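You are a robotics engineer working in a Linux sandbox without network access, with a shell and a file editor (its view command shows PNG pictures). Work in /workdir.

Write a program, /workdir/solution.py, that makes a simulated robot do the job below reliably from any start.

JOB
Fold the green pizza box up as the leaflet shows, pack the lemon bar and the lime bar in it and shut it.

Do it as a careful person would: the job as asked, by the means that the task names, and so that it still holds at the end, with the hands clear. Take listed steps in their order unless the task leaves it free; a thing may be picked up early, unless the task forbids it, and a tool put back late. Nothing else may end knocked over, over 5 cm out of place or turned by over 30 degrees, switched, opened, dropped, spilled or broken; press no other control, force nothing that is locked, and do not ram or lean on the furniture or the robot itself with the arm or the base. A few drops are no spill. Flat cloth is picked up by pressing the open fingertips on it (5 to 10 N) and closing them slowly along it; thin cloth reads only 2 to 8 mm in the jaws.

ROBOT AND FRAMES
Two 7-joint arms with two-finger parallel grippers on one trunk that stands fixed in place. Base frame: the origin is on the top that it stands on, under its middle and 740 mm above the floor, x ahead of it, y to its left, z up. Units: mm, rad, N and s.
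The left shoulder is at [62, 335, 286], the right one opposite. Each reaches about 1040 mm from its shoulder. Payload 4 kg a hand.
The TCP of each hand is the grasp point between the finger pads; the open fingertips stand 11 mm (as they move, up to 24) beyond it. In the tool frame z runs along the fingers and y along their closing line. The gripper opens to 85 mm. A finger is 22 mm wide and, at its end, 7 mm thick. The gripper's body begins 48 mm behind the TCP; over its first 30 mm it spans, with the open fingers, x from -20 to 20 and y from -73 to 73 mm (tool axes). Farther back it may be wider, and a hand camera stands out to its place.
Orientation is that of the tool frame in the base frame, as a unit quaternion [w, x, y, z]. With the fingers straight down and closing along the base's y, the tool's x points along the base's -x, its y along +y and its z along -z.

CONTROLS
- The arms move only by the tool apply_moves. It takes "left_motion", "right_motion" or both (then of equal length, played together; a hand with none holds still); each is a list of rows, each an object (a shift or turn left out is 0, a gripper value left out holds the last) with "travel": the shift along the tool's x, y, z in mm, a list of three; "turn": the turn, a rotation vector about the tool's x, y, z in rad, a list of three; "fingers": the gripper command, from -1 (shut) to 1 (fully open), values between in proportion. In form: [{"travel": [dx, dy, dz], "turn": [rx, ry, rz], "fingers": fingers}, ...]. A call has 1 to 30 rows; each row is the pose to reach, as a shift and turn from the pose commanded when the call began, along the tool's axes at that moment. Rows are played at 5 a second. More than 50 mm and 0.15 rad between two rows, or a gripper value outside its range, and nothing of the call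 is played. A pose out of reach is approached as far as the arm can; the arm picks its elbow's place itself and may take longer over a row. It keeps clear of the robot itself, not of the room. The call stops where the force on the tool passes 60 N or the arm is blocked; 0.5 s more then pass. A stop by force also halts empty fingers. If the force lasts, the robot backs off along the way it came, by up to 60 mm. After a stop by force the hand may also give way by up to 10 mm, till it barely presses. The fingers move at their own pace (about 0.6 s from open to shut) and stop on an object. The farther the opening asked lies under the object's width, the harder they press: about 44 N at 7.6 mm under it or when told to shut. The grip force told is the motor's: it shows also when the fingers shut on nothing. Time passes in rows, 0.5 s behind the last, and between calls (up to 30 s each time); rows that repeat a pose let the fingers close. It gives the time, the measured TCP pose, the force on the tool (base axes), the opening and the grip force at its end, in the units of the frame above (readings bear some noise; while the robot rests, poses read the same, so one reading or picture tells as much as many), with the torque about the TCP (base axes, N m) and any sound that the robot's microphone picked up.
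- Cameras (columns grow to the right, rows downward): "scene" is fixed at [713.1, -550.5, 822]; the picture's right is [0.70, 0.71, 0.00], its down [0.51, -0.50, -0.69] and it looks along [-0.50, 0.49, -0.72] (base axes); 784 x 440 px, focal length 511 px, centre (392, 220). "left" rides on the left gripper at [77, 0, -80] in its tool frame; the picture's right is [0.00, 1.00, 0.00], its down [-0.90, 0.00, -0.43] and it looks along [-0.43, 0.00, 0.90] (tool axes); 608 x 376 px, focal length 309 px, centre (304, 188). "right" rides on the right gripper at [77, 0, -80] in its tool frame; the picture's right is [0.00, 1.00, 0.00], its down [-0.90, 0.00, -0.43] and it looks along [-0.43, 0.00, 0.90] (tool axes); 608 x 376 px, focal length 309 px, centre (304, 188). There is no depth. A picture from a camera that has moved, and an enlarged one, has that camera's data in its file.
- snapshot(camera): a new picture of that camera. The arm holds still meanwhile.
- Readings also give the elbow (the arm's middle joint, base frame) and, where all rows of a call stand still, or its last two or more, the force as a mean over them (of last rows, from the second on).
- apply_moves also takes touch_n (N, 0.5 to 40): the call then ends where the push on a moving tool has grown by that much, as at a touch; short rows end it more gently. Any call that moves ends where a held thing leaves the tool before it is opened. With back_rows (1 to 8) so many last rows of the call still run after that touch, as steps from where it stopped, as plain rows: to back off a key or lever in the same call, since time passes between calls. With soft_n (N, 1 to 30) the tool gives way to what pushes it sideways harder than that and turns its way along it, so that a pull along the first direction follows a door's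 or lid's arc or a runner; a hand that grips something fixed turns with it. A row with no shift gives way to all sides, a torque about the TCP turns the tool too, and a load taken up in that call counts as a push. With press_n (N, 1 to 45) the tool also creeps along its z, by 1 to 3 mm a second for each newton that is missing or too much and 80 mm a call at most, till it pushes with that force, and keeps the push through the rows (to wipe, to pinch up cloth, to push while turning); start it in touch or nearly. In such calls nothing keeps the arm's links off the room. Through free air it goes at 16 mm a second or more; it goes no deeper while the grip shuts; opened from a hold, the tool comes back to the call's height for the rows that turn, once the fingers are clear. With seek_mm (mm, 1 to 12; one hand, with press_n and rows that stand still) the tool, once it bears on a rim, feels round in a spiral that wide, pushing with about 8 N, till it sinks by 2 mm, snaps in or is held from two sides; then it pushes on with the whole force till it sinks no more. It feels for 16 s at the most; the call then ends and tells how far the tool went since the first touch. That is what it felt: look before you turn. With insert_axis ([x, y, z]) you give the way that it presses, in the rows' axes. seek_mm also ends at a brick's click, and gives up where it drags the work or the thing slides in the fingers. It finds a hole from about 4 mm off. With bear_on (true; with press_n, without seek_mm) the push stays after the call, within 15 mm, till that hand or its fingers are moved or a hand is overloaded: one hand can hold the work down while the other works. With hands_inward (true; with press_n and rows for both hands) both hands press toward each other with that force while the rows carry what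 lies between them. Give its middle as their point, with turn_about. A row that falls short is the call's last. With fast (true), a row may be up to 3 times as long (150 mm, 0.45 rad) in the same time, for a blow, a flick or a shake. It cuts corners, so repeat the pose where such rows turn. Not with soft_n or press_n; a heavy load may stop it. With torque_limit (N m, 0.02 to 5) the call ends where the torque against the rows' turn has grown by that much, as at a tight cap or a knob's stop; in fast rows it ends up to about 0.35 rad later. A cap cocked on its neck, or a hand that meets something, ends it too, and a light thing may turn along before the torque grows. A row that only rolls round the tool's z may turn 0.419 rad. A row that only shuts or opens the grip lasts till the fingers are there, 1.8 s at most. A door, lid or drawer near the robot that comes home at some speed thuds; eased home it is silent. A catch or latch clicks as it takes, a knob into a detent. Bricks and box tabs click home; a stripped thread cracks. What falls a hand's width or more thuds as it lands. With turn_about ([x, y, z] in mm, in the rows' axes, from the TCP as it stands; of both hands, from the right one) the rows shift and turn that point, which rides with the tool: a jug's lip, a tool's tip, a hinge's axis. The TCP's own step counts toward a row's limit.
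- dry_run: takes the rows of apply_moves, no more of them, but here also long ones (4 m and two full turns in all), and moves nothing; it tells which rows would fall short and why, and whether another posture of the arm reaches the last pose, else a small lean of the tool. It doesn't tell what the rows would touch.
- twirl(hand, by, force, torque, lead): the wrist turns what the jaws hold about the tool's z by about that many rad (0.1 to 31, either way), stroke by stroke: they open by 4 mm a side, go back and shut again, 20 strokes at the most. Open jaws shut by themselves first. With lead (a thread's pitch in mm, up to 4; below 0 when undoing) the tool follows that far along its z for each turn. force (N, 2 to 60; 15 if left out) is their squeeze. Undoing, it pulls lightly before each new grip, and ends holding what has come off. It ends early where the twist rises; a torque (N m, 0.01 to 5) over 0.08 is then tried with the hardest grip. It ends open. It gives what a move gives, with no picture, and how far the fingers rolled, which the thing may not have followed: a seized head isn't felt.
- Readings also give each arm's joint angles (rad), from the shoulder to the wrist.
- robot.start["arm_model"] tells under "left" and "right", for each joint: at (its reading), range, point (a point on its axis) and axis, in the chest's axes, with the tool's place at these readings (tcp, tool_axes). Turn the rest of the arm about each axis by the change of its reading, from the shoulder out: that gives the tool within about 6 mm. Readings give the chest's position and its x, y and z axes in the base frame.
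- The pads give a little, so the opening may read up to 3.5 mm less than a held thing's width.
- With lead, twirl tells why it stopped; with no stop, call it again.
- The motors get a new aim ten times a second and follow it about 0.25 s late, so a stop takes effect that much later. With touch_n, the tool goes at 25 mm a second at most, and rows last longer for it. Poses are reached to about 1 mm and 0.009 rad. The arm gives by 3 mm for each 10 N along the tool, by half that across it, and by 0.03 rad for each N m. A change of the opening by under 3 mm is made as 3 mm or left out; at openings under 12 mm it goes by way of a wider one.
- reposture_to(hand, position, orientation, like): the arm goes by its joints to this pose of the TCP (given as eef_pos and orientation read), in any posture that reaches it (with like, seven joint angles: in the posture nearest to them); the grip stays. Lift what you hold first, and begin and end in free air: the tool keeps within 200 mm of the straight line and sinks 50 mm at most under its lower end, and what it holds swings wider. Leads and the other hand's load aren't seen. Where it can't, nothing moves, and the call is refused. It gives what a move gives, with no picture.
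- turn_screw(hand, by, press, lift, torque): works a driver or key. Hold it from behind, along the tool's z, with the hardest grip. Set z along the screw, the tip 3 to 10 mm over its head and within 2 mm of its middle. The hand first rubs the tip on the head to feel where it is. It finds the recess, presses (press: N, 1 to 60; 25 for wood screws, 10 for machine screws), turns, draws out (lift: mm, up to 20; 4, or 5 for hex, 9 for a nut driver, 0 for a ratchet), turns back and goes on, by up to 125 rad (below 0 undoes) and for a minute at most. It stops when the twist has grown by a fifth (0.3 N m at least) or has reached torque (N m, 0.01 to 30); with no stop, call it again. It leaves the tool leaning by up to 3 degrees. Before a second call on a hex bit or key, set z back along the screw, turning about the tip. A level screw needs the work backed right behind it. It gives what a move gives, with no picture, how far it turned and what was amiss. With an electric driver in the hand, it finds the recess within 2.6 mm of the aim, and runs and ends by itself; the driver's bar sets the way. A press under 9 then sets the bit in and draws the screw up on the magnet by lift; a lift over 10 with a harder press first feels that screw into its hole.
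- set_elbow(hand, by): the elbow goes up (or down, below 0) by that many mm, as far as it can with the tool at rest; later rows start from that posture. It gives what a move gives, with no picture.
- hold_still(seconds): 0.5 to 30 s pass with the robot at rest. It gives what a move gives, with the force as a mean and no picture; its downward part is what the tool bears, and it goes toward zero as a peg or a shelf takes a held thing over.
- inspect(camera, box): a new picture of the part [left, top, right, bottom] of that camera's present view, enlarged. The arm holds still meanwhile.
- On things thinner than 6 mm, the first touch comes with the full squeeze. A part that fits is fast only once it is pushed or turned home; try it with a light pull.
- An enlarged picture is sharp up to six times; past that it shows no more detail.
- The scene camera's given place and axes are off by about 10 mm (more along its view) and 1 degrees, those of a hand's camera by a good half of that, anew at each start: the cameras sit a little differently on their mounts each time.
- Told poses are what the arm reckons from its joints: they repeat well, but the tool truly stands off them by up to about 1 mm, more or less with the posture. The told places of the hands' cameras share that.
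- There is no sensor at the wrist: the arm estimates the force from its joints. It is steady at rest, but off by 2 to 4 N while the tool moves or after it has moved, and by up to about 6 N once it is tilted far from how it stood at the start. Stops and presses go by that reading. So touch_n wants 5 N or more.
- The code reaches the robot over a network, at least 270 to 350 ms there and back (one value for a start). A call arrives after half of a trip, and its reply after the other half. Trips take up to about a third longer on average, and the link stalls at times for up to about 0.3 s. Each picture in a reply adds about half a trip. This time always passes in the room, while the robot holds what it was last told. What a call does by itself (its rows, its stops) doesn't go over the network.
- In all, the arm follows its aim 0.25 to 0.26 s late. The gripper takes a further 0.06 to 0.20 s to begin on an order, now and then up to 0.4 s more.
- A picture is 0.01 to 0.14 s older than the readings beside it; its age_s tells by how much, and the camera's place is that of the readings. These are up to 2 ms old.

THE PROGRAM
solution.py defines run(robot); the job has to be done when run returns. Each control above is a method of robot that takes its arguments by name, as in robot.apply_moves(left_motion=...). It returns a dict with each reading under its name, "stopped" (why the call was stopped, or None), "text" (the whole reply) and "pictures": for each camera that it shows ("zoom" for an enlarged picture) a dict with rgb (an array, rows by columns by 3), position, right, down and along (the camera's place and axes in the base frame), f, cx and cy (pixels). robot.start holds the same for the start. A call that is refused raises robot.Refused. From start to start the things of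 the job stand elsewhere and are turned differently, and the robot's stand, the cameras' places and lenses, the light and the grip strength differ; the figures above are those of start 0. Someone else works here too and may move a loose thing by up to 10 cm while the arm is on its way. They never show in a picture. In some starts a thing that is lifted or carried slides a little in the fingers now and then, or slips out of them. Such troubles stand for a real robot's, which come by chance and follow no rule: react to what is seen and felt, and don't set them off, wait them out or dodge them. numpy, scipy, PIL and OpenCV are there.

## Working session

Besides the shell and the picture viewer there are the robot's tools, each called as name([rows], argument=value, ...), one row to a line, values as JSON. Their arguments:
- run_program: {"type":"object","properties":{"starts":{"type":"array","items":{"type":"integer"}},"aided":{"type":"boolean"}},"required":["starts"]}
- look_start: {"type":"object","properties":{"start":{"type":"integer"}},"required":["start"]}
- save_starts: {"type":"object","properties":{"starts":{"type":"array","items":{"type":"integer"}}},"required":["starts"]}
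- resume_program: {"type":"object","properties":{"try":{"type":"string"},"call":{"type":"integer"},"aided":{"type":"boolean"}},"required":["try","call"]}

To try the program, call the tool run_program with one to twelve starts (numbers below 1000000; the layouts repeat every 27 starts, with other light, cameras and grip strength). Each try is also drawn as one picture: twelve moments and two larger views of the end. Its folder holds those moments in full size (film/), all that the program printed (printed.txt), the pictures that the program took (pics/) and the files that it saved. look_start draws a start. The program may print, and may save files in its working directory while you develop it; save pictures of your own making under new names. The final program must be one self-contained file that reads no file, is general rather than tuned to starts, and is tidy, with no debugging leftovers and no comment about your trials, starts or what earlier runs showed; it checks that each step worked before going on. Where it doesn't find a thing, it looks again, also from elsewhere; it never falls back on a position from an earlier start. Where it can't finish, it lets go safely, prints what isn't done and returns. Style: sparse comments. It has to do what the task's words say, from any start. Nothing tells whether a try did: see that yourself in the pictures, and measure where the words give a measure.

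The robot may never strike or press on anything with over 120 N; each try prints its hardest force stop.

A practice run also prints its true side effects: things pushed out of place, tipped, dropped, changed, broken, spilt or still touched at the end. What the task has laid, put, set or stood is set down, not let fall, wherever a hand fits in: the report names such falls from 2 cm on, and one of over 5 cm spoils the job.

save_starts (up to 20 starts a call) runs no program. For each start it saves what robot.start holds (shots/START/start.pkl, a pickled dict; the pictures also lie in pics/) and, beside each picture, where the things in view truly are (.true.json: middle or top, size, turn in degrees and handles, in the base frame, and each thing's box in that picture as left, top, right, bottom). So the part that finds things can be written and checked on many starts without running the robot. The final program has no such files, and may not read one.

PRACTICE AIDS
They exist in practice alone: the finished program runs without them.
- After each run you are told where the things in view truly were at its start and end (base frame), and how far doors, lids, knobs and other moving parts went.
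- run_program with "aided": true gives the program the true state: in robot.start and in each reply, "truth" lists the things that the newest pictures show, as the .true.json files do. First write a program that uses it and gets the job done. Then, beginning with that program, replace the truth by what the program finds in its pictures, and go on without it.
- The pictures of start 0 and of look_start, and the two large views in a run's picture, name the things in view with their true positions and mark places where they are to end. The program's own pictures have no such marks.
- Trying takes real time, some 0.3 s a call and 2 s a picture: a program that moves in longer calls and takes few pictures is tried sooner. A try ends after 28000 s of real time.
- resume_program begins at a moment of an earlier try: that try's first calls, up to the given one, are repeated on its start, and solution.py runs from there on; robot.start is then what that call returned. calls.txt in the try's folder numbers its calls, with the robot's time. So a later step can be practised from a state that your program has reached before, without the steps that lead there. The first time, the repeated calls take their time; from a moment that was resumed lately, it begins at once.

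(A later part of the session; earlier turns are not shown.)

```bash
cd /workdir && cat src/a_geom.py
```

```text
"""Folds the green pizza box, packs the lemon bar and the lime bar in it and shuts it."""
import collections
import contextlib
import functools
import itertools
import re
from typing import NamedTuple

import cv2
import numpy as np
from scipy import linalg, ndimage, optimize
from scipy.spatial import cKDTree
from scipy.spatial.transform import Rotation

HANDS = ("left", "right")
SIDE = {"left": 1, "right": -1}
OTHER = {"left": "right", "right": "left"}
UP = np.array([0.0, 0.0, 1.0])


class Trouble(Exception):
    pass


class NoWay(Trouble):
    pass


class DeadEnd(Trouble):
    pass


# ---------------------------------------------------------------- geometry (mm, degrees)

def sin(a):
    return np.sin(np.radians(a))


def cos(a):
    return np.cos(np.radians(a))


def first(items):
    return items[0]


def angle_of(x, y):
    return np.degrees(np.arctan2(y, x))


def wrap(a, period=360):
    return (a + period / 2) % period - period / 2


def norm(v):
    return np.sqrt(np.einsum("...i,...i->...", v, v))


def turn(v):
    return Rotation.from_rotvec(np.radians(np.reshape(v, (-1, 3)))).as_matrix().reshape(np.shape(v) + (3,))


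def turn_of(R):
    return np.degrees(Rotation.from_matrix(R).as_rotvec())


def yaw(a):
    return turn(np.multiply.outer(a, UP))


def tool(heading, lean=(0, 0)):
    """Fingers down, camera toward the heading, wrist leaning toward the vector lean."""
    return turn(np.asarray(lean, float) @ [[0, 1, 0], [-1, 0, 0]]) @ yaw(heading) @ np.diag([1.0, -1.0, -1.0])


def stance(R):
    """Heading and lean of tool orientations."""
    back = -R[..., 2]
    x = R[..., 0] - (back + UP) * (R[..., 2, 0] / (1 + back[..., 2]))[..., None]
    flat = norm(back[..., :2]) + 1e-9
    return angle_of(x[..., 0], x[..., 1]), back[..., :2] * (angle_of(back[..., 2], flat) / flat)[..., None]


class Pose(NamedTuple):
    p: np.ndarray
    R: np.ndarray
    w: float = 0.0

    def raised(self, dz):
        return self._replace(p=self.p + dz * UP)

    def opened(self, w):
        return self._replace(w=w)

    def placed(self, spot):
        """From the frame of a thing at spot (x, y, yaw) into the base frame."""
        return Pose(place(self.p, spot), yaw(spot[2]) @ self.R, self.w)

    def mirrored(self, sx):
        M = np.diag([sx, 1, 1])
        return Pose(M @ self.p, M @ self.R @ np.diag([1, sx, 1]), self.w)


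def place(points, spot):
    return np.asarray(points, float) @ yaw(spot[2]).T + [spot[0], spot[1], 0]


def place_all(points, spots):
    moved = points.reshape(-1, 3) @ yaw(spots[:, 2]).swapaxes(1, 2) + (spots * [1, 1, 0])[:, None]
    return moved.reshape(len(spots), *points.shape)


def unplace(points, spot):
    return (np.asarray(points, float) - [spot[0], spot[1], 0]) @ yaw(spot[2])


def between(poses, step, twist=8.0):
    """Rows that lead in straight lines from the first pose through the others."""
    rows = []
    for a, b in zip(poses, poses[1:]):
        d = turn_of(a.R.T @ b.R)
        n = max(1, int(np.ceil(max(norm(b.p - a.p) / step, norm(d) / twist) - 1e-6)))
        rows += [Pose(a.p + (b.p - a.p) * k / n, a.R @ turn(d * k / n), b.w) for k in range(1, n + 1)]
    return rows


# ---------------------------------------------------------------- the robot's shape

UPPER_ARM, FOREARM, WRIST = 420.8, 314.4, 309.5
LENS = np.array([77.0, 0.0, -80.0])
LENS_TILT = 25.6


def shoulder(hand):
    return np.array([62.0, 335.0 * SIDE[hand], 286.0])


def tip_reach(w):
    return np.sqrt(57.5 ** 2 - (w / 2 - 5.5) ** 2) - 33


def tip_at(x, y, z, R, edge=0.0, w=0.0):
    """Pose with the fingertip (or its edge along the tool's x) over x, y and its lowest corner at height z."""
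    t = tip_reach(w)
    corners = np.array([[a, b, t] for a in (-11, 11) for b in (-w / 2 - 6.5, w / 2 + 6.5)]) @ R.T
    p = np.array([x, y, 0.0]) - R @ [edge, 0, t]
    p[2] = z - corners[:, 2].min()
    return Pose(p, R, w)


def lens_at(point, heading):
    """Pose with the hand camera at point, looking straight down."""
    R = tool(heading) @ turn([0, LENS_TILT, 0])
    return Pose(np.asarray(point, float) - R @ LENS, R)


def hand_balls(w):
    """Balls (x, y, z, radius) that fill the hand, in the tool frame; the first four are the pads."""
    t, half = tip_reach(w), w / 2
    paired = [(0, half + 1, t - 11, 11), (0, half + 4, t - 27, 12), (0, half + 9, t - 49, 19),
              (0, 27 + 0.6 * half, -43, 19), (0, 44 + 0.24 * half, -63, 19), (-33, 14, -105, 24), (54, 28, -161, 21)]
    single = [(0, 0, -58, 20), (78, 0, -91, 20), (52, 0, -105, 14), (54, 0, -161, 21), (0, 0, -104, 42)]
    single += [(0, 0, z, 45) for z in range(-135, -311, -35)]
    return np.array([(x, s * y, z, r) for x, y, z, r in paired for s in (-1, 1)] + single, float)


def balls_of(poses):
    """Centres (pose, ball, xyz) and radii of the hand's balls."""
    return np.array([hand_balls(q.w)[:, :3] @ q.R.T + q.p for q in poses]), hand_balls(0)[:, 3]


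def arm_shape(hand, p, R):
    """Elbow and wrist with the elbow up, the roll of the last joint, and the slack to the arm's limits."""
    wrist = p - WRIST * R[..., 2]
    d = wrist - shoulder(hand)
    far, out, bearing = norm(d), norm(d[..., :2]), angle_of(d[..., 0], d[..., 1])
    bend = np.clip((UPPER_ARM ** 2 + far ** 2 - FOREARM ** 2) / (2 * UPPER_ARM * far), -1, 1)
    rise = angle_of(out, d[..., 2]) + np.degrees(np.arccos(bend))
    elbow = shoulder(hand) + UPPER_ARM * np.stack([cos(rise) * cos(bearing), cos(rise) * sin(bearing), sin(rise)], -1)
    nod = np.degrees(np.arccos(np.clip(((wrist - elbow) * R[..., 2]).sum(-1) / FOREARM, -1, 1)))
    roll = wrap(stance(R)[0] - bearing)
    slack = np.minimum.reduce([far - 245, 725 - far, out - 90, 2 * (112 - nod), 168 - abs(roll), 2 * (168 - abs(bearing))])
    return elbow, wrist, roll, slack


def cramped(hand, p, R):
    """Whether the upper arm is upright or tipped back; on the way there the arm may twist into another posture."""
    elbow, wrist = (point[..., :2] - shoulder(hand)[:2] for point in arm_shape(hand, p, R)[:2])
    return (elbow * wrist).sum(-1) < 40 * norm(wrist)


def arm_balls(hand, elbow, wrist):
    top = shoulder(hand)
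    centres = [top + (elbow - top) * k for k in (0.37, 0.58, 0.79, 1.0)] + [elbow + (wrist - elbow) * k for k in (0.25, 0.5, 0.75, 1.0)]
    return np.stack(centres, -2), np.full(8, 55.0)


def joints_for(hand, pose):
    elbow, wrist, roll, _ = arm_shape(hand, pose.p, pose.R)
    d = wrist - shoulder(hand)
    bearing = angle_of(d[0], d[1])
    out = np.array([cos(bearing), sin(bearing), 0])
    slopes = [angle_of(v[2], v @ out) % 360 for v in (elbow - shoulder(hand), wrist - elbow, pose.R[:, 2])]
    slopes[0] = wrap(slopes[0])
    return np.radians([-SIDE[hand] * bearing, slopes[0], 0, slopes[1] - slopes[0], 0, slopes[2] - slopes[1], -SIDE[hand] * roll])


def ball_gap(a, ra, b, rb):
    return (norm(a[..., :, None, :] - b[..., None, :, :]) - ra[:, None] - rb).min((-1, -2))


def trunk_gap(P):
    """Distance from points to the mast and the arms' columns."""
    x, y, z = P[..., 0], abs(P[..., 1]), P[..., 2]
    foot = np.hypot(np.maximum(np.hypot(x + 5, y) - 48, 0), np.maximum(z - 120, 0))
    bracket = norm(np.maximum(np.stack([abs(x + 30) - 100, y - 25, abs(z - 83) - 13], -1), 0))
    k = np.clip((-0.29 * (x + 5) + 0.957 * (z - 95)), 0, 900)
    pole = norm(np.stack([x + 5 + 0.29 * k, y, z - 95 - 0.957 * k], -1)) - 30
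    column = np.hypot(np.hypot(x - 60, y - 330), np.maximum(z - 286, 0)) - np.interp(z, [200, 250], [47, 58])
    return np.minimum.reduce([foot, bracket, pole, column])


# ---------------------------------------------------------------- the box
# Box frame: origin under the middle of the floor, y toward the lid. Outlines are those of the flat blank.

CARD = 3.0
SIDE_X, END_Y, WALL, LID_X, LID_LENGTH, FLAP = 76.5, 81.5, 51.0, 72.0, 152.5, 43.0
FLAP_Y = END_Y + WALL + LID_LENGTH
BAR = np.array([109.0, 49.0, 19.0])


def both_halves(half):
    return [(-x, y) for x, y in half[::-1]] + half


def panel_table():
    """name: (parent, outline); the hinge is the outline's closing edge."""
    table = {
        "floor": (None, [(-76.5, -81.5), (76.5, -81.5), (76.5, 81.5), (-76.5, 81.5)]),
        "front": ("floor", both_halves([(77, -132.5), (77, -81.5)])),
        "rim": ("front", both_halves([(73, -139.8), (73, -132.5)])),
        "inner": ("rim", both_halves([(25, -188), (27, -191.2), (57, -191.2), (59, -188), (71, -188), (73, -139.8)])),
        "back": ("floor", both_halves([(76.5, 132.5), (76.5, 81.5)])),
        "lid": ("back", both_halves([(72, 285), (72, 132.5)])),
        "flap": ("lid", both_halves([(56, 328), (67.5, 285)])),
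    }
    for sx in (-1, 1):
        table["side", sx] = ("floor", [(sx * x, y) for x, y in [(76.5, -78), (127.5, -78), (127.5, 78), (76.5, 78)]])
        wing = [(72, 139), (90, 147), (104, 161), (112, 175), (115, 187), (115, 263), (72, 279)]
        table["wing", sx] = ("lid", [(sx * x, y) for x, y in wing])
        for sy in (-1, 1):
            ear = [(79.5, 78), (79.5, 137), (115.5, 137), (125.5, 117), (125.5, 78)]
            table["ear", sx, sy] = (("side", sx), [(sx * x, sy * y) for x, y in ear])
    return {name: (parent, np.array([(x, y, CARD / 2) for x, y in outline])) for name, (parent, outline) in table.items()}


PANELS = panel_table()


def folded(angles):
    """name: (R, t) that takes the flat panel to its place in the box frame."""
    moves = {"floor": (np.eye(3), np.zeros(3))}
    for name, (parent, outline) in PANELS.items():
        if parent:
            axis = (outline[-1] - outline[0]) / norm(outline[-1] - outline[0])
            axis *= np.sign(np.cross(axis, outline.mean(0) - outline[0])[2])
            R = turn(axis * angles.get(name, 0))
            Rp, tp = moves[parent]
            moves[name] = (Rp @ R, Rp @ (outline[0] - R @ outline[0]) + tp)
    return moves


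def inside(outline, P):
    a, b = outline[:, :2], np.roll(outline[:, :2], -1, 0)
    x, y = P[..., 0, None], P[..., 1, None]
    spans = (a[:, 1] > y) != (b[:, 1] > y)
    return (spans & (x < a[:, 0] + (y - a[:, 1]) * (b[:, 0] - a[:, 0]) / (b[:, 1] - a[:, 1] + 1e-9))).sum(-1) % 2 == 1


def along_edge(a, b, step, ends=0.0):
    n = max(1, int(round(norm(b - a) / step)))
    return a + (b - a) * (np.arange(n)[:, None] + ends) / n


def box_points(angles, step=12.0, names=None, filled=True):
    points = []
    for name, (R, t) in folded(angles).items():
        if names is None or name in names:
            outline = PANELS[name][1]
            flat = [along_edge(a, b, step) for a, b in zip(outline, np.roll(outline, -1, 0))]
            if filled:
                lo, hi = outline.min(0), outline.max(0)
                grid = np.mgrid[lo[0] + step / 2:hi[0]:step, lo[1] + step / 2:hi[1]:step, CARD / 2:CARD:CARD].reshape(3, -1).T
                flat.append(grid[inside(outline, grid)])
            points.append(np.vstack(flat) @ R.T + t)
    return np.vstack(points)
```

```bash
cd /workdir && cat src/d_jobs.py
```

```text
# ---------------------------------------------------------------- the steps of the job, in the box frame

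HOVER = 144.0
SIDES, WINGS = ([(kind, sx) for sx in (-1, 1)] for kind in ("side", "wing"))
EARS = [("ear", sx, sy) for sx in (-1, 1) for sy in (-1, 1)]
SIDES_UP = {**dict.fromkeys(SIDES, 92), **dict.fromkeys(EARS, -35)}
EARS_IN = {**dict.fromkeys(SIDES, 89), **dict.fromkeys(EARS, 90)}
TRAY = {**EARS_IN, "front": 90, "rim": 81, "inner": 98}
LID_READY = {**TRAY, **dict.fromkeys(WINGS, 61), "flap": 100}
OPEN_BOX = {**LID_READY, "back": 40}
SHUT_BOX = {**LID_READY, **dict.fromkeys(WINGS, 88), "back": 90, "lid": 90}
FRONT_FOOT = [(-45, -END_Y, 0), (45, -END_Y, 0)]
HINGES = {name: (-60 if name in EARS else 0, 125) for name in PANELS if name != "floor"}


class Way(NamedTuple):
    """A manner in which one hand can play its part: key poses from hovering on, what the step makes its rows from,
    the line along which it pushes or holds, and the points that have to lie on the table."""
    poses: list
    at: object
    cost: float
    line: float = 0.0
    footing: list = None


def over(pose):
    return pose.raised(max(HOVER - pose.p[2], 50))


def toward(heading, length):
    return length * np.array([cos(heading), sin(heading)])


def stances(leans):
    """Tool orientations that lean about one of their own axes only, so that the pads bear on a face or an edge."""
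    for heading in range(0, 360, 45):
        yield tool(heading), 0.0
        for lean, way in itertools.product(leans, range(0, 360, 90)):
            yield tool(heading, toward(heading + way, lean)), (lean / 20) ** 2


def holders(places, angles, leans=(10, 18)):
    """Ways to press the card onto the table at one of the places (x, y, cost, line)."""
    walls = cKDTree(box_points(angles, 6))
    for (x, y, cost, line), (R, strain) in itertools.product(places, stances(leans)):
        q = tip_at(x, y, CARD, R)
        centres, radii = balls_of([q])
        if (walls.query(centres[0, 4:])[0] - radii[4:]).min() > 3:
            yield Way([over(q), q], q, cost + 0.6 * strain, line, [(x, y, 0)])


class Step:
    """parts: the ways for each hand; shapes: the box as it passes; result: the angles that it should leave;
    relapses: those that it may leave instead; watch: the hinges to look at afterwards, with the ranges to search."""
    result, relapses, watch, seen_from_afar = {}, (), {}, False

    def done(self, angles):
        return True

    def falls_back(self, angles):
        """Whether the stage before has to be done again when this step has failed."""
        return False


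class Fold(Step):
    """Lifts a panel by its edge and bends it well past upright, since the crease springs back."""

    def __init__(self, panel, hinge, length, before, bend, least, lines, holds):
        self.name, self.panel, self.hinge, self.length, self.bend, self.least = "folding up a " + (panel if panel == "flap" else panel[0]), panel, hinge, length, bend, least
        self.ears = [ear for ear in EARS if panel == ("side", ear[1])]
        self.shapes = [{**before, panel: a, **dict.fromkeys(self.ears, b)} for a, b in ((20, 0), (55, 0), (90, -40))]
        self.result = {panel: least + 6, **dict.fromkeys(self.ears, -35)}
        self.watch = {panel: (0, 112), **dict.fromkeys(self.ears, (-60, 5))}
        places = [(*place([u, v, 0], hinge)[:2], abs(v) / 120, v) for u, v in holds]
        self.parts = [list(self.workers(lines)), list(holders(places, {**before, **dict.fromkeys(SIDES, 92)}))]

    def workers(self, lines):
        for v, heading, lean in itertools.product(lines, (0, 180), (0, -10, 10, -19, 19)):
            def at(u, z, v=v, heading=heading, lean=lean):
                R = tool(heading, (np.clip((z - 10 - u) / 3, 0, 10) * (z > 10), lean))
                return Pose([u, v, z + 6.5 * abs(sin(lean))] - R @ [-11 * cos(heading), 0, tip_reach(0)], R).placed(self.hinge)
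            poses = [over(at(self.length + 5, 0)), at(self.length + 5, 0), at(self.length - 18, 3), at(*self.arc(80)), at(*self.arc(self.bend))]
            yield Way(poses, at, abs(v) / 150 + abs(lean / 12) ** 3, v, [place([self.length - 22, v, 0], self.hinge)])

    def arc(self, a):
        r = self.length - 9
        return r * cos(a) + 1.5 * sin(a), max(4, 1.5 + r * sin(a) - 1.5 * cos(a))

    def perform(self, angles, attempt, hand, holder):
        at, length, now = hand.at, self.length, angles.get(self.panel, 0)
        holder.hold(38)
        if now < 45:
            table = hand.feel_table(lambda z: at(length - 18, z)) - 0.4 * attempt
            hand.go(15, at(length - 18, 8), at(length + 5, 8), at(length + 5, table))
            depth = hand.push(lambda d: at(length - d, table), 15 + 1.5 * attempt)
            r = length - depth
            hand.go(12, *[at(r * cos(a), r * sin(a) + table) for a in (10, 20, 30)], at(length + 5, 22), at(length + 5, table))
            stroke, bend = [at(r, table), at(r - 1, 6), at(r - 4, 12), at(r - 9, 19)], self.bend
        else:
            hand.go(30, at(length + 5, 27))
            stroke, bend = [], self.bend + (6 if now > 0.8 * self.least else 0)
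        hand.go(8, *stroke, *[at(*self.arc(a)) for a in np.linspace(42, bend, 11)])
        hand.arms.wait(5)
        hand.go(20, *[at(*self.arc(a)) for a in np.arange(bend - 25, 60, -25)], at(length - 5, 0.8 * length))

    def done(self, angles):
        return angles.get(self.panel, 0) >= self.least


class Ear(Step):
    """Sweeps an ear inward with the closed fingers, then sets its side upright again."""

    def __init__(self, panel):
        self.name, self.panel, (_, self.sx, self.sy) = "turning an ear in", panel, panel
        self.shapes, self.result, self.watch = [SIDES_UP, EARS_IN], {panel: 90, ("side", self.sx): 89}, {panel: (-60, 125)}
        places = [(-42 * self.sx, 0, 0, 0), (0, -45 * self.sy, 0, 0), (0, 200 if self.sy < 0 else -125, 0.2, 0)]
        self.parts = [list(self.workers()), list(holders(places, EARS_IN, (12,)))]

    def workers(self):
        mirror = np.array([self.sx, self.sy])
        for R, strain in stances((12,)):
            tip, root = (np.array([[x, y, z] for x in (-11, 11) for y in (-half, half)]) @ R[:2].T * mirror for half, z in ((6.5, 0), (14, -34)))
            overhang = [(tip @ toward(a, 1)).min() - (root @ toward(a, 1)).min() for a in (15, 30, 45, 60)]

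            def touch(point, normal, z, R=R, tip=tip, root=root):
                pads = np.r_[tip, tip + 0.85 * root.mean(0)]
                return tip_at(*mirror * (point + normal * (CARD / 2 - (pads @ normal).min())), z, R)

            def at(a, touch=touch):
                return touch([81, 78] + toward(a + 90, np.interp(a, [-40, 0], [36, 46])), toward(a, 1), np.interp(a, [-10, 60], [15, 25]))

            def push(u, z, touch=touch):
                return touch([SIDE_X + u, 45], toward(0, 1), z)
            poses = [over(at(-62)), at(-62), at(45), at(156), push(18, 63)]
            yield Way(poses, (at, push), strain + np.mean(np.maximum(overhang, 0)) / 3)

    def perform(self, angles, attempt, hand, holder):
        (at, push), now = hand.at, angles.get(self.panel, 0)
        holder.hold(32)
        start, bend = min(now - 27, 45), 155 + (7 if now > 70 else 0)
        hand.go(30, over(at(start)), at(start))
        hand.go(12, *[at(a) for a in np.linspace(start, bend, 14)])
        hand.arms.wait(3)
        hand.go(18, *[at(a) for a in (135, 115, 95, 75, 55)])
        hand.go(25, at(55).raised(45), push(18, 63), push(18, 33))
        hand.go(10, push(-1, 33), push(-1, 33), push(-1, 33), push(18, 33))

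    def done(self, angles):
        return angles.get(self.panel, 0) >= 84


class LiftFront(Step):
    """Takes the whole front flap off the table by friction on its side edge."""
    name, result, watch = "lifting the front wall", {"front": 20}, {"front": (0, 60)}
    shapes = [{**EARS_IN, "front": a} for a in (12, 50)]

    def __init__(self):
        ways = []
        for sx, heading, lean in itertools.product((-1, 1), (0, 180), (0, -8, 8, -14, 14)):
            def at(d, a, z=0.0, sx=sx, R=tool(heading, (0, lean)), edge=-11 * cos(heading)):
                return tip_at(71.6 + d, -END_Y - 92 * cos(a), z + 92 * sin(a), R, edge).mirrored(sx)
            ways.append(Way([over(at(8, 0)), at(8, 0), at(-18, 0), at(-6, 50)], at, (lean / 16) ** 2, 0, [(50 * sx, -170, 0)]))
        self.parts = [ways, list(holders([(0, -10, 0, 0), (0, 30, 0.3, 0)], EARS_IN))]

    def perform(self, angles, attempt, hand, holder):
        at = hand.at
        holder.hold(38)
        table = hand.feel_table(lambda z: at(-18, 0, z)) - 0.4 * attempt
        depth = 5 + 1.5 * attempt
        hand.go(12, at(-18, 0, 7), at(5, 0, 7), at(5, 0, table))
        hand.go(6, at(1 - depth, 0, table))
        hand.go(11, *[at(-depth, a) for a in (10, 20, 35, 50)])
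        hand.arms.wait(1.5)
        hand.go(20, at(8, 50))

    def done(self, angles):
        return angles.get("front", 0) >= 13


class Roll(Step):
    """Stands the front wall up, wipes its rim over and draws the inner wall down against the ears."""
    name, watch = "rolling the front wall over", {"front": (0, 0)}
    relapses = [dict(zip(("front", "rim", "inner"), curl)) for curl in ((54, 45, 63), (43, 45, 63), (32, 45, 63), (52, 35, 10), (50, 2, 2))]
    result, shapes = {"front": 90, "rim": 75, "inner": 104}, [{**EARS_IN, "front": a} for a in (20, 55)]
    DRAW = (-54, 54), (-44, 49), (-38, 43), (-34, 36), (-31, 28), (-29, 24), (-24, 28), (-19, 32), (-17, 33), (-16, 27), (-16, 17)

    def __init__(self):
        ways = []
        for x, heading, lean in itertools.product((-20, 20), (270, 90), (0, -8, 8)):
            def at(u, z, x=x, R=tool(heading, (lean, 0)), edge=11 * sin(heading)):
                return tip_at(x, -END_Y - u, z, R, edge)
            ways.append(Way([over(at(115, 0)), at(115, 15), at(0, 80), at(-60, 45), at(-19, 28)], at, (lean / 10) ** 2, 0, FRONT_FOOT))
        self.parts = [ways, list(holders([(x, y, 0, 0) for x in (-30, 30) for y in (58, 170)], EARS_IN))]

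    def perform(self, angles, attempt, hand, holder):
        at = hand.at
        holder.hold(35)
        if angles.get("inner", 0) > 40:
            self.uncurl(hand)
        hand.go(30, at(115, 15))
        hand.go(10, *[at(108 * cos(a), 80 * sin(a)) for a in (18, 35, 45, 55, 65, 75, 85)], at(1.5, 80))
        hand.go(6, *[at(-1.5 * cos(a) - 28 * sin(a), 52.5 + 28 * cos(a) - 1.5 * sin(a)) for a in range(15, 76, 15)], at(-56, 64))
        hand.go(4, *[at(u, z) for u, z in self.DRAW])
        hand.arms.wait(3)
        hand.go(10, at(-42, 19), at(-60, 45))

    @staticmethod
    def uncurl(hand):
        """Strokes a wall that has sprung back flat again."""
        at = hand.at
        hand.go(30, over(at(-50, 0)), at(-50, 55))
        hand.go(8, at(2, 55), at(20, 35), at(45, 20), at(70, 7), at(80, 3))
        hand.arms.wait(4)
        hand.go(15, at(95, 30), at(115, 30))

    def done(self, angles):
        return angles["front"] > 80

    def falls_back(self, angles):
        return angles["front"] < 12


class Lock(Step):
    """Presses on the rim till both tabs have clicked into their slots."""
    name, result, shapes = "locking the front wall", {name: TRAY[name] for name in Roll.result}, [TRAY]
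    relapses = Roll.relapses[:3]

    def __init__(self):
        presses = [(lambda x, z, R=R: tip_at(x, 5 - END_Y, z, R), strain) for R, strain in stances((10,)) if abs(R[1, 2]) < 0.01]
        self.parts = [[Way([over(at(0, 50)), at(-40, 50), at(40, 50)], at, strain, 0, FRONT_FOOT) for at, strain in presses]]
        self.clicks = self.rounds = 0

    def perform(self, angles, attempt, hand):
        for x in (0, -40, 40):
            hand.go(30, hand.at(x, 64))
            for z in range(52, 36, -3):
                self.clicks = hand.arms.heard.count("click")
                if self.clicks > 1 or hand.force()[2] > 30:
                    break
                hand.go(4, hand.at(x, z))
            hand.go(12, hand.at(x, 64))
            if self.clicks > 1:
                break
        self.rounds += 1

    def done(self, angles):
        return self.clicks > 1 or self.clicks > 0 and self.rounds > 1

    def falls_back(self, angles):
        return self.rounds > 0


@functools.cache
def pinches(wall):
    """Ways to hold a standing wall between the pads."""
    hinge = (0, 3.5 - END_Y, -90) if wall == "front" else (SIDE_X * wall[1], 0, 90 - 90 * wall[1])
    ways = []
    for v, heading, lean in itertools.product((-42, 0, 42), (90, 270), (0, -10, 10, -20, 20)):
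        q = Pose(np.array([0, v, 43.0]), tool(heading, (0, lean)), 30).placed(hinge)
        ways.append(Way([over(q), q], q, abs(v) / 200 + (lean / 22) ** 2))
    return ways


class RaiseBack(Step):
    """One hand tips the tray so that the other gets behind the lid's end and swings lid and back wall up."""
    name, result, watch = "raising the back wall", {"back": 40}, {"back": (0, 70)}
    seen_from_afar = True
    shapes = [{**LID_READY, "back": a} for a in (8, 30, 60, 90)]

    def __init__(self):
        ways = []
        for x, heading, lean in itertools.product((-20, 20), (90, 270), (0, -8, 8, -16, 16)):
            def at(u, z, x=x, R=tool(heading, (lean, 12)), edge=-11 * sin(heading)):
                return Pose(np.array([x, END_Y + u, z]) - R @ [edge, 0, tip_reach(0) - 14], R)
            ways.append(Way([over(at(225, 43)), at(225, 43), at(*self.arc(50)), at(*self.arc(95))], at, (lean / 20) ** 2))
        self.parts = [ways, pinches("front")]

    @staticmethod
    def arc(a):
        return 202 * cos(a) + 1.5 * sin(a), 1.5 + 202 * sin(a)

    def perform(self, angles, attempt, hand, holder):
        at, grip, foot = hand.at, holder.at.opened(2), np.array([0, -83, 0])
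        tipped = lambda a: Pose(foot + turn([a, 0, 0]) @ (grip.p - foot), turn([a, 0, 0]) @ grip.R, 2)
        holder.pinch()
        hand.go(30, at(225, 43))
        holder.go(5, *map(tipped, (3, 6, 9)))
        hand.go(6, at(198.5 - 1.5 * attempt, 43))
        holder.go(5, *map(tipped, (6, 3, 0)))
        hand.go(20, *[at(*self.arc(a)) for a in (18, 25, 35, 45, 55, 65, 75, 85, 95)])
        hand.arms.wait(5)
        hand.go(20, *[at(*self.arc(a)) for a in range(80, 29, -10)], at(215, 100))

    def done(self, angles):
        return angles.get("back", 0) > 25


def bar_grip(lean):
    """A way to hold a bar by its long sides, in its own frame."""
    q = tip_at(-11 * sin(lean), 0, 5 - 2 * abs(sin(lean)), tool(0, (lean, 0)), w=46).opened(66)
    return Way([over(q), q], q, (lean / 22) ** 2)


def grip_strain(things, pose, spots):
    centres, radii = balls_of([pose])
    gap = things.query(place_all(centres[0], spots), distance_upper_bound=80)[0] - radii
    return strain(gap[:, 4:].min(1), 10) + strain(gap[:, :4].min(1) + 6, 6)


BAR_GRIPS = [bar_grip(lean) for lean in (0, -10, 10, -20, 20, -32, 32, -45)]


class Pack(Step):
    """Sets a bar down in the tray; ways has each grip twice, half a turn apart."""
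    name, shapes = "packing the bars", [OPEN_BOX]

    def __init__(self, y):
        self.slot, box = np.array([0, y, 0.0]), cKDTree(box_points(OPEN_BOX, 8))

        def placed(way, turned):
            poses = [q.opened(54).raised(CARD).placed((0, y, turned)) for q in way.poses]
            return way._replace(poses=poses, cost=way.cost + grip_strain(box, poses[1], np.zeros((1, 3)))[0] / 2)
        self.ways = [[placed(way, turned) for turned in (0, 180)] for way in BAR_GRIPS]
        self.parts = [sum(self.ways, [])]

    def spot(self, box):
        return np.r_[place(self.slot, box)[:2], box[2]]

    def holds(self, box, bar):
        corners = unplace(place(bar_points(200), bar), box) - self.slot
        return (abs(corners[:, :2]) < [SIDE_X, BAR[1] / 2 + 16]).all()


def lid_point(back, lid, along, inward):
    """y and z of a point given along the lid from its hinge and inward from its plane."""
    return np.array([END_Y, CARD / 2]) + toward(back, WALL) + toward(back + lid, along) + toward(back + lid + 90, inward)


class LowerLid(Step):
    """Both hands squeeze the wings inward and carry the lid by them till they stick between the sides."""
    name, watch = "bringing the lid down", {"back": (30, 100), "lid": (0, 92)}
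    result, seen_from_afar = {"back": 88, "lid": 60, **dict.fromkeys(WINGS, 88)}, True
    shapes = [{**LID_READY, "back": a, "lid": b} for a, b in ((40, 0), (70, 0), (90, 40))]
    COURSE = ((50, 0, 0), (60, 0, 0), (70, 0, 0), (80, 5, 0), (88, 10, 0), (90, 20, 0), (90, 28, 5), (90, 36, 10), (90, 44, 12),
              (90, 52, 12), (90, 60, 12), (90, 68, 12), (90, 76, 12))

    def __init__(self):
        self.parts = [list(self.squeezers(sx)) for sx in (-1, 1)]

    def squeezers(self, sx):
        for heading, out, lean in itertools.product((0, 180), (12, 4), (0, -10, 10)):
            def at(x, back, lid, ahead=0, R=tool(heading, (out, lean)), edge=-11 * cos(heading)):
                y, z = lid_point(back, lid, 122, 24)
                return Pose(np.array([x, y - ahead, z]) - R @ [edge, 0, tip_reach(0)], R).mirrored(sx)
            poses = [at(110, 40, 0).raised(55), at(110, 40, 0), at(66, 40, 0), at(66, 90, 20), at(66, 90, 76, 12), at(95, 90, 76, 12)]
            yield Way(poses, at, (lean / 12) ** 2 + (12 - out) / 12)

    def perform(self, angles, attempt, *hands):
        def both(step, *course):
            hands[0].together(hands[1], step, *([hand.at(*point) for point in course] for hand in hands))

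        back, lid = angles["back"], angles.get("lid", 0)
        both(30, (110, back, lid))
        both(8, (66, back, lid))
        both(11, *[(66, *point) for point in self.COURSE if point[0] + point[1] > back + lid + 4])
        hands[0].arms.wait(5)
        both(8, (95, *self.COURSE[-1]))

    def done(self, angles):
        return angles.get("back", 0) + angles.get("lid", 0) > 135


class PressLid(Step):
    """Presses the lid home with one finger."""
    name, watch, shapes = "shutting the lid", {"lid": (20, 95)}, [SHUT_BOX]
    result, seen_from_afar = {name: SHUT_BOX[name] for name in ("back", "lid", *WINGS)}, True

    def __init__(self):
        ways = []
        for R, strain in stances((12,)):
            def at(a, R=R):
                y, z = lid_point(90, a, 122, -CARD / 2)
                return tip_at(0, y, z + 8 * cos(a), R)
            ways.append(Way([at(40).raised(20), at(60), at(92)], at, strain))
        self.parts = [ways]

    def perform(self, angles, attempt, hand):
        hand.touch(18, 8, *map(hand.at, (50, 62, 70, 76, 82, 87, 90, 92)))
        hand.arms.wait(5)
        hand.go(6, hand.pose().raised(12))

    def done(self, angles):
        return angles.get("back", 0) + angles.get("lid", 0) > 174

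    def falls_back(self, angles):
        return angles.get("back", 0) + angles.get("lid", 0) < 135


SIDE_HOLDS = [(-121, -50), (-121, 0), (-121, 50), (-85, -62), (-85, 62)]


def stages():
    """The leaflet's order; the steps of one stage may come in any order."""
    return [
        [Fold(("side", sx), (SIDE_X * sx, 0, 90 - 90 * sx), WALL, {}, 165, 86, (-50, 0, 50), SIDE_HOLDS) for sx in (-1, 1)],
        [Ear(ear) for ear in EARS],
        [LiftFront()], [Roll()], [Lock()],
        [Fold(("wing", sx), (LID_X * sx, 215, 90 - 90 * sx), FLAP, TRAY, 110, 52, sx * np.array([-20, 8, 35]), [(-112, v) for v in (-45, 0, 45)]) for sx in (-1, 1)],
        [Fold("flap", (0, FLAP_Y, 90), FLAP, {**LID_READY, "flap": 0}, 175, 96, (-35, 0, 35), [(-110, v) for v in (-35, 0, 35)])],
        [RaiseBack()], [Pack(44)], [Pack(-19)], [LowerLid()], [PressLid()],
    ]
```

```bash
cd /workdir && cat src/g_job.py
```

```text
# ---------------------------------------------------------------- the job

BARS = ("lemon", "lime")
SURVEYS = ([((140, 180, 500), 180), ((400, 150, 520), -90), ((330, 200, 460), 0), ((580, 190, 475), 0), ((250, 430, 480), 90)],
           [((200, 600, 500), 90), ((480, 380, 500), 0), ((480, 150, 480), 0), ((230, 150, 560), -90)])
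FAR_OFF = np.full((1, 3), 1e4)
HALF_TURNS = np.array([[0, 0, 0], [0, 0, 180.0]])


def low_points(shapes, ways, spots):
    """Where the box and the hands come down to a bar's height."""
    points = [box_points(shape, 20) for shape in shapes]
    for way in ways:
        centres, radii = balls_of(between(way.poses, 20))
        low = centres[..., 2] - radii < BAR[2] + 8
        points += [centres[low] + np.outer((low * radii)[low], [*toward(a, 1), 0]) for a in range(0, 360, 90)]
    points = np.vstack(points)
    return place_all(points[points[:, 2] < 45] * [1, 1, 0], np.array(spots)).reshape(-1, 3)


def moved(a, b):
    return norm(a[:2] - b[:2]) + 2 * abs(wrap(a[2] - b[2], 180))


class Job:
    """left: the steps still to do; bars: the spots of those not yet packed; unchecked: the step whose outcome is to be looked at."""

    def __init__(self, robot):
        self.arms, self.mounts, self.order = Arms(robot), Mounts(), stages()
        self.left, self.tries = frozenset(itertools.chain(*self.order)), collections.Counter()
        self.spot, self.angles, self.bars, self.packed, self.sought = None, {}, {}, [], set()
        self.pilot, self.unchecked, self.roles = None, None, {}

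    def work(self):
        self.survey()
        for _ in range(100):
            try:
                if self.unchecked:
                    self.review()
                if not self.left:
                    return
                self.advance()
            except (Trouble, self.arms.robot.Refused) as trouble:
                self.recover(trouble)

    def recover(self, trouble):
        self.tries["mishaps"] += 1
        if self.tries["mishaps"] > 15 or isinstance(trouble, DeadEnd):
            raise trouble
        self.shun(1)
        self.unchecked = self.unchecked or Step()

    def shun(self, cost):
        for hand, way in self.roles.items():
            self.room.shunned[hand, id(way.at)] += cost

    def review(self):
        step = self.unchecked
        self.let_go()
        self.look(step)
        if step.done(self.angles):
            self.left -= {step}
        else:
            self.shun(0.4)
            if self.tries[step] == 2:
                self.plan.ruled_out.append((step, self.spot))
            if step.falls_back(self.angles):
                self.left |= {earlier for before, stage in zip(self.order, self.order[1:]) if step in stage for earlier in before}
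        for slot, name in itertools.product([s for s in self.left if isinstance(s, Pack)], list(self.bars)):
            if name in self.bars and slot.holds(self.spot, self.bars[name]) and self.angles.get("back", 0) > 25:
                self.packed.append(unplace(place(bar_points(8), self.bars.pop(name)), self.spot))
                self.left -= {slot}
        self.unchecked, self.roles = None, {}

    def advance(self):
        for _, step, station, roles in self.plan.choices(self.left, self.spot, self.bars.values(), bool(self.walls())):
            if station is None:
                return self.pack(step) if isinstance(step, Pack) else self.do(step, roles)
            drag = self.find_drag(station)
            if drag:
                return self.drag(*drag)
        raise DeadEnd("the hands can't get at the box for " + self.plan.pending(self.left)[0].name)

    # ---- looking

    def shoot(self, hands=HANDS):
        balls = robot_balls(self.arms.last, {h: self.arms.pose(h) for h in HANDS})
        return [View(self.arms.robot.snapshot(camera=h)["pictures"][h], h, self.mounts.errors[HANDS.index(h)], balls) for h in hands]

    def survey(self):
        arms, views, tops = self.arms, [], {}
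        for h, q in arms.aim.items():
            ups = [q.opened(0).raised(d) for d in range(0, max(1, int(410 - q.p[2])), 10)]
            tops[h] = [ups[0]] + [u for u in ups if arm_shape(h, u.p, u.R @ yaw(180))[3] > 20][-1:]
        with contextlib.suppress(Trouble):
            arms.must(tops, 45)
        for tour in SURVEYS * 2:
            for point, heading in tour:
                poses = {h: lens_at(np.multiply(point, [1, SIDE[h], 1]), heading * SIDE[h]) for h in HANDS}
                if views:
                    arms.must({h: sweep(h, arms.aim[h], poses[h]) for h in HANDS}, 45)
                else:
                    for h in sorted(HANDS, key=lambda h: SIDE[h] * arms.aim[h].p[1]):
                        arms.reposture(h, poses[h])
                views = views[-10:] + self.shoot()
            if self.make_out(views):
                self.plan, self.pilot = Plan(self.room, self.spot, self.order), Pilot(arms, self.room)
                self.plan.reckon(self.bars.values())
                return self.note_things()
        raise DeadEnd("the flat box and both bars were not found")

    def make_out(self, views):
        spot = find_blank(views)
        if spot is None:
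            return False
        fit = fit_box(views, self.mounts, spot, {}, reaches=(12, 12, 8, 5, 3, 2))
        self.spot = np.r_[fit.spot[:2], wrap(fit.spot[2] - 90) + 90]
        self.bars = {name: find_bar(views, name, (self.spot, {})) for name in BARS}
        if fit.share < 0.5 or any(bar is None for bar in self.bars.values()):
            return False
        self.mounts.learn(fit)
        self.room = Room(views, self.spot, list(self.bars.values()))
        return True

    def note_things(self, without=None, shapes=()):
        box = np.vstack([box_points(shape, 8) for shape in shapes or [self.angles]] + self.packed)
        bars = [place(bar_points(8), spot) for name, spot in self.bars.items() if name != without]
        self.pilot.things = cKDTree(np.vstack([place(box, self.spot), *bars]))

    def stand_back(self, sight, elsewhere):
        goals = {}
        for hand in sorted(HANDS, key=lambda h: -SIDE[h] * sight[:, 1].mean()):
            goals[hand] = self.pilot.perch(hand, sight, list(goals.values()), elsewhere)
        self.pilot.bring(goals)

    def look(self, step=Step()):
        """Finds the box and the bars again, from other places too if need be; after a step also the hinges that it bent."""
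        guesses = [{**self.angles, **outcome} for outcome in (step.result, *step.relapses) if outcome] + [self.angles]
        self.note_things(shapes=guesses)
        for attempt in range(step.seen_from_afar, 5):
            if attempt:
                self.stand_back(place(box_points(guesses[0], 50), self.spot), attempt > 1)
            views = self.shoot()
            fit = study(views, self.mounts, self.spot, guesses, step.watch)
            if attempt and fit.share < 0.5:
                fit = study(views, self.mounts, search_box(views, self.spot, guesses[0]), guesses, step.watch if attempt < 3 else HINGES)
            if fit.share > 0.5 and fit.doubt < 4 and all(fit.blur[name] < 4 for name in step.watch):
                break
        if fit.share < 0.35 or fit.doubt > 6:
            raise Trouble("the box can't be made out")
        if fit.share > 0.6:
            self.mounts.learn(fit)
        self.spot, self.angles = fit.spot, fit.angles
        self.note_things()
        self.find_bars(views)

    def find_bars(self, views):
        box = self.spot, self.angles
        for attempt in range(5):
            for name, old in self.bars.items():
                spot = find_bar(views, name, box, old if attempt < 3 else None)
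                if spot is None:
                    if max(in_sight(v, place(bar_points(), old), *box).mean() for v in views) > 0.9:
                        self.sought.add(name)
                elif name in self.sought or norm(spot[:2] - old[:2]) > 22:
                    self.bars[name] = np.r_[spot[:2], old[2] + wrap(spot[2] - old[2], 180)]
                    self.sought.discard(name)
            if not self.sought:
                self.plan.reckon(self.bars.values())
                return self.note_things()
            self.stand_back(place(bar_points(40) * [2, 4, 1], self.bars[min(self.sought)]), attempt > 0)
            views = self.shoot()
        raise DeadEnd(f"the {min(self.sought)} bar is not to be found lying flat")

    def confirm_box(self):
        fit = fit_box(self.shoot(), self.mounts, self.spot, self.angles, reaches=(10, 6, 3))
        if self.tries[self.unchecked] < 3 and (fit.share < 0.3 or fit.doubt < 4 and moved(fit.spot, self.spot) > 9):
            raise Trouble("the box has been moved")

    # ---- folding and shifting

    def approach(self, roles, spot, busy):
        """Hovers for the ways, which are given at spot; tells whether everything still lies as it did."""
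        self.roles, before = roles, [self.spot, *self.bars.values()]
        goals = {h: way.poses[0].placed(spot) for h, way in roles.items()}
        for hand in [h for h in HANDS if h not in roles]:
            goals[hand] = self.pilot.perch(hand, place(box_points(self.angles, 60), self.spot), [*goals.values(), *busy])
        self.pilot.bring(goals)
        self.look()
        if max(map(moved, before, [self.spot, *self.bars.values()])) > 10:
            return False
        if any(norm(self.arms.aim[h].p - q.p) > 10 for h, q in goals.items()):
            self.pilot.bring(goals)
        return True

    def do(self, step, roles):
        if self.tries[step] > 4:
            raise DeadEnd(step.name + " does not work")
        if self.make_room(low_points(step.shapes, roles.values(), [self.spot])):
            return
        if self.approach(roles, self.spot, [q.placed(self.spot) for way in roles.values() for q in way.poses]):
            self.arms.rehearse({h: [q.placed(self.spot) for q in way.poses] for h, way in roles.items()})
            self.unchecked = step
            self.tries[step] += 1
            hands = [Hand(self.arms, h, way, self.spot, self.confirm_box) for h, way in roles.items()]
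            step.perform(self.angles, self.tries[step] - 1, *hands)

    def walls(self):
        if self.angles.get("lid", 0) > 20:
            return []
        front = ["front"] if self.angles.get("front", 0) > 80 else []
        return front + [side for side in SIDES if abs(self.angles.get(side, 0) - 90) < 9 and not self.packed]

    def find_drag(self, station):
        """Hand, way and the box's spots on a clear course to the station, or None."""
        options, box = [], cKDTree(box_points(self.angles, 8))
        for early in ((0, 0, 0), (1, 0, 0), (0, 1, 0), (0, 0, 1), (1, 1, 0)):
            corners = [self.spot, np.where(early, station, self.spot), station]
            spots = np.vstack([self.spot] + [np.linspace(a, b, int(moved(a, b) / 14) + 2)[1:] for a, b in zip(corners, corners[1:]) if moved(a, b)])
            gap = box_gap(self.room, [self.angles], spots)
            if gap.min() > min(0, gap[0] - 1):
                for wall, hand in itertools.product(self.walls(), HANDS):
                    for way in pinches(wall):
                        centres, radii = balls_of(way.poses)
                        rolls = arm_shape(hand, place_all(way.at.p, spots), yaw(spots[:, 2]) @ way.at.R)[2]
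                        if np.ptp(rolls) < 180 and (box.query(centres[:, 6:])[0] - radii[6:]).min() > 2:
                            cost = way_cost(self.room, hand, way, spots)[0].max() + len(spots) / 10 + float(strain(max(gap.min(), 0), 15))
                            options.append((cost, hand, way, spots))
        cost, *drag = min(options, key=first, default=[np.inf])
        return drag if cost < np.inf else None

    def drag(self, hand, way, spots):
        grip = way.at.opened(1).raised(1)
        if self.make_room(low_points([self.angles], [way], spots), low_points([self.angles], [], [self.spot])):
            return
        if self.approach({hand: way}, self.spot, [grip.placed(spot) for spot in [*spots[::3], spots[-1]]]):
            self.unchecked = Step()
            Hand(self.arms, hand, way, self.spot, self.confirm_box).pinch()
            spots = spots + np.linspace(self.spot - spots[0], 0, len(spots))
            try:
                self.arms.must({hand: [grip.placed(spot) for spot in spots]}, 20)
            finally:
                self.spot = spots[norm(place_all(grip.p, spots) - self.arms.pose(hand).p).argmin()]

    # ---- the bars

    def make_room(self, points, present=FAR_OFF):
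        """Puts a bar aside that the points come close to, and closer than the present ones are; tells whether there was one."""
        for name, spot in self.bars.items():
            if bar_gap(points, spot).min() < np.clip(bar_gap(present, spot).min() - 3, 1, 14):
                if not self.park(name, points):
                    raise Trouble(f"the {name} bar is in the way")
                return True
        return False

    def outlook(self):
        """What the steps to come will sweep, and where the box will lie for each bar that is packed."""
        left, spot, shape, swept, packing = self.left, self.spot, self.angles, [FAR_OFF], []
        while any(isinstance(step, Pack) for step in left):
            choices = self.plan.choices(left, spot, self.bars.values(), left != self.left or bool(self.walls()))
            if not choices:
                break
            _, step, station, roles = choices[0]
            if station is not None:
                swept.append(low_points([shape], [], np.linspace(spot, station, 6)))
                spot = station
            swept.append(low_points(step.shapes, roles.values(), [spot]))
            packing += [(step, spot)] if isinstance(step, Pack) else []
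            left, shape = left - {step}, step.shapes[-1]
        return np.vstack(swept), packing

    def grip_costs(self, spots, floor=0.0):
        """For each hand and each way to hold a bar: the cost for each of the spots, as it is and turned by half a turn."""
        spots, costs = (spots[:, None] + HALF_TURNS).reshape(-1, 3), {}
        for i, way in enumerate(BAR_GRIPS):
            way = way._replace(poses=[q.raised(floor) for q in way.poses])
            crowding = grip_strain(self.pilot.things, way.poses[1], spots)
            for hand in HANDS:
                costs[hand, i] = (way_cost(self.room, hand, way, spots)[0] + crowding).reshape(-1, 2)
        return costs

    def pick_costs(self, name):
        self.note_things(without=name)
        return {key: cost[0] for key, cost in self.grip_costs(self.bars[name][None], bar_floor(self.bars[name], self.spot)).items()}

    def slot_costs(self, step, box):
        return {(hand, i): np.array([way_cost(self.room, hand, way, box[None])[0][0] for way in ways])
                for hand in HANDS for i, ways in enumerate(step.ways)}

    def park(self, name, points, for_packing=False):
        """Sets a bar down clear of the points, if it can be where it may stay till it is packed; tells whether it found a place."""
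        swept, packing = self.outlook()
        picks = self.pick_costs(name)
        spots = np.mgrid[-60:500:20, -600:780:20, 0:180:30].reshape(3, -1).T.astype(float)
        spots = spots[self.room.support(spots) > 45]
        outline = place_all(bar_points(25) * [1, 1, 0], spots)
        gap = np.minimum(*(tree.query(outline, distance_upper_bound=60)[0] for tree in (cKDTree(points), self.pilot.things)))
        gap = np.minimum.reduce([gap - 24, self.room.gap(outline) - 16, self.room.support(outline) - 16]).min(1)
        spots, outline, gap = spots[gap > 0], outline[gap > 0], gap[gap > 0]
        puts = self.grip_costs(spots)
        cost = np.interp(cKDTree(swept).query(outline, distance_upper_bound=60)[0].min(1), [20, 45], [4, 0])
        cost += strain(gap, 20) + strain(self.room.gap(spots * [1, 1, 0]), 170) + norm(spots[:, :2] - self.bars[name][:2]) / 250
        for step, box in packing[:1] if for_packing else packing:
            onward = np.min([puts[key].min(1) + slot.min() for key, slot in self.slot_costs(step, box).items()], 0)
            cost += onward if for_packing else np.minimum(onward, 8) / len(packing)
        totals = {key: cost + picks[key].min() + puts[key].min(1) for key in puts}
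        key = min(totals, key=lambda key: totals[key].min(initial=np.inf))
        if totals[key].min(initial=np.inf) < np.inf:
            k = totals[key].argmin()
            self.carry(name, *key, picks[key].argmin(), lambda: spots[k] + HALF_TURNS[puts[key][k].argmin()], 0)
            return True

    def pack(self, step):
        puts, options = self.slot_costs(step, self.spot), []
        for name, spot in self.bars.items():
            order = norm(step.spot(self.spot)[:2] - spot[:2]) / 400
            options += [(pick.min() + puts[key].min() + order, name, key, pick.argmin()) for key, pick in self.pick_costs(name).items()]
        cost, name, key, k = min(options, key=first)
        self.tries[step] += 1
        if self.tries[step] > 9:
            raise DeadEnd(step.name + " does not work")
        if cost < np.inf:
            self.carry(name, *key, k, lambda: step.spot(self.spot) + HALF_TURNS[puts[key].argmin()], CARD)
        elif not any(self.park(name, low_points(step.shapes, [], [self.spot]), True) for name in list(self.bars)):
            self.plan.rule_out(step, self.spot)

    def carry(self, name, hand, i, k, goal, floor):
        """Carries a bar low over the table and sets it down; goal gives the spot."""
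        arms, way = self.arms, BAR_GRIPS[i]
        source = lambda: self.bars[name] + HALF_TURNS[k]
        self.note_things()
        self.sought.add(name)
        if not self.approach({hand: way}, source(), [q.placed(spot) for spot in (source(), goal()) for q in way.poses]):
            return
        self.unchecked, grip = Step(), way.at.raised(bar_floor(source(), self.spot))
        self.sought.add(name)
        arms.must({hand: [grip.raised(36).placed(source())]}, 30)
        seen = find_bar(self.shoot([hand]), name, (self.spot, self.angles), source())
        if seen is None and self.tries[name] < 2 or seen is not None and moved(seen, source()) > 12:
            self.tries[name] += 1
            return
        pick = grip.placed(source())
        arms.play({hand: between([arms.aim[hand], pick], 6)}, touch_n=6)
        if arms.aim[hand].p[2] > pick.p[2] + 4 or not arms.squeeze(hand, BAR[1]):
            raise Trouble(f"the {name} bar was missed")
        self.note_things(without=name)
        self.pilot.load = {hand: (np.r_[bar_points(18), bar_points(18) * [1, 1, 0]] - way.at.p) @ way.at.R}
        self.held = name, hand, pick.opened(arms.aim[hand].w)
        put = way.at.opened(arms.aim[hand].w).raised(floor).placed(goal())
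        arms.must({hand: [arms.aim[hand].raised(18)]}, 10, carrying=True)
        self.pilot.bring({hand: put.raised(64 if floor else 18)}, free=[OTHER[hand]])
        self.set_down(put)

    def set_down(self, pose):
        arms, (name, hand, _) = self.arms, self.held
        arms.must({hand: [pose.raised(16)]}, 15, carrying=True)
        arms.play({hand: between([arms.aim[hand], pose], 4)}, carrying=True, touch_n=6)
        self.release()

    def release(self):
        name, hand, _ = self.held
        p, R, _ = self.arms.pose(hand)
        self.bars[name], self.pilot.load = np.r_[p[:2], angle_of(R[1, 1], -R[0, 1])], {}
        self.arms.grip(hand, 54)

    def let_go(self):
        """Sets down what is held, and lifts the hands off the work."""
        arms = self.arms
        if self.pilot and self.pilot.load:
            _, hand, pick = self.held
            with contextlib.suppress(Trouble):
                if arms.holds(hand):
                    self.pilot.bring({hand: pick.raised(18)}, free=[OTHER[hand]])
                    self.set_down(pick)
            if self.pilot.load:
                self.release()
        for h in HANDS:
            if 0 < arms.aim[h].w < 30 or 30 < arms.aim[h].w < 54:
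                arms.grip(h, 30 if arms.aim[h].w < 30 else 54)
        for hands in HANDS, HANDS[:1], HANDS[1:]:
            with contextlib.suppress(Trouble):
                arms.rise([h for h in hands if arms.aim[h].p[2] < HOVER - 20], HOVER)


def run(robot):
    job = Job(robot)
    try:
        job.work()
    except (Trouble, robot.Refused) as trouble:
        print("Stopped:", trouble)
    with contextlib.suppress(Trouble, robot.Refused):
        job.let_go()
    if job.left:
        print("Not done:", ", ".join(dict.fromkeys(step.name for stage in job.order for step in stage if step in job.left)))
    else:
        print("The box is folded, holds both bars and is shut.")
```

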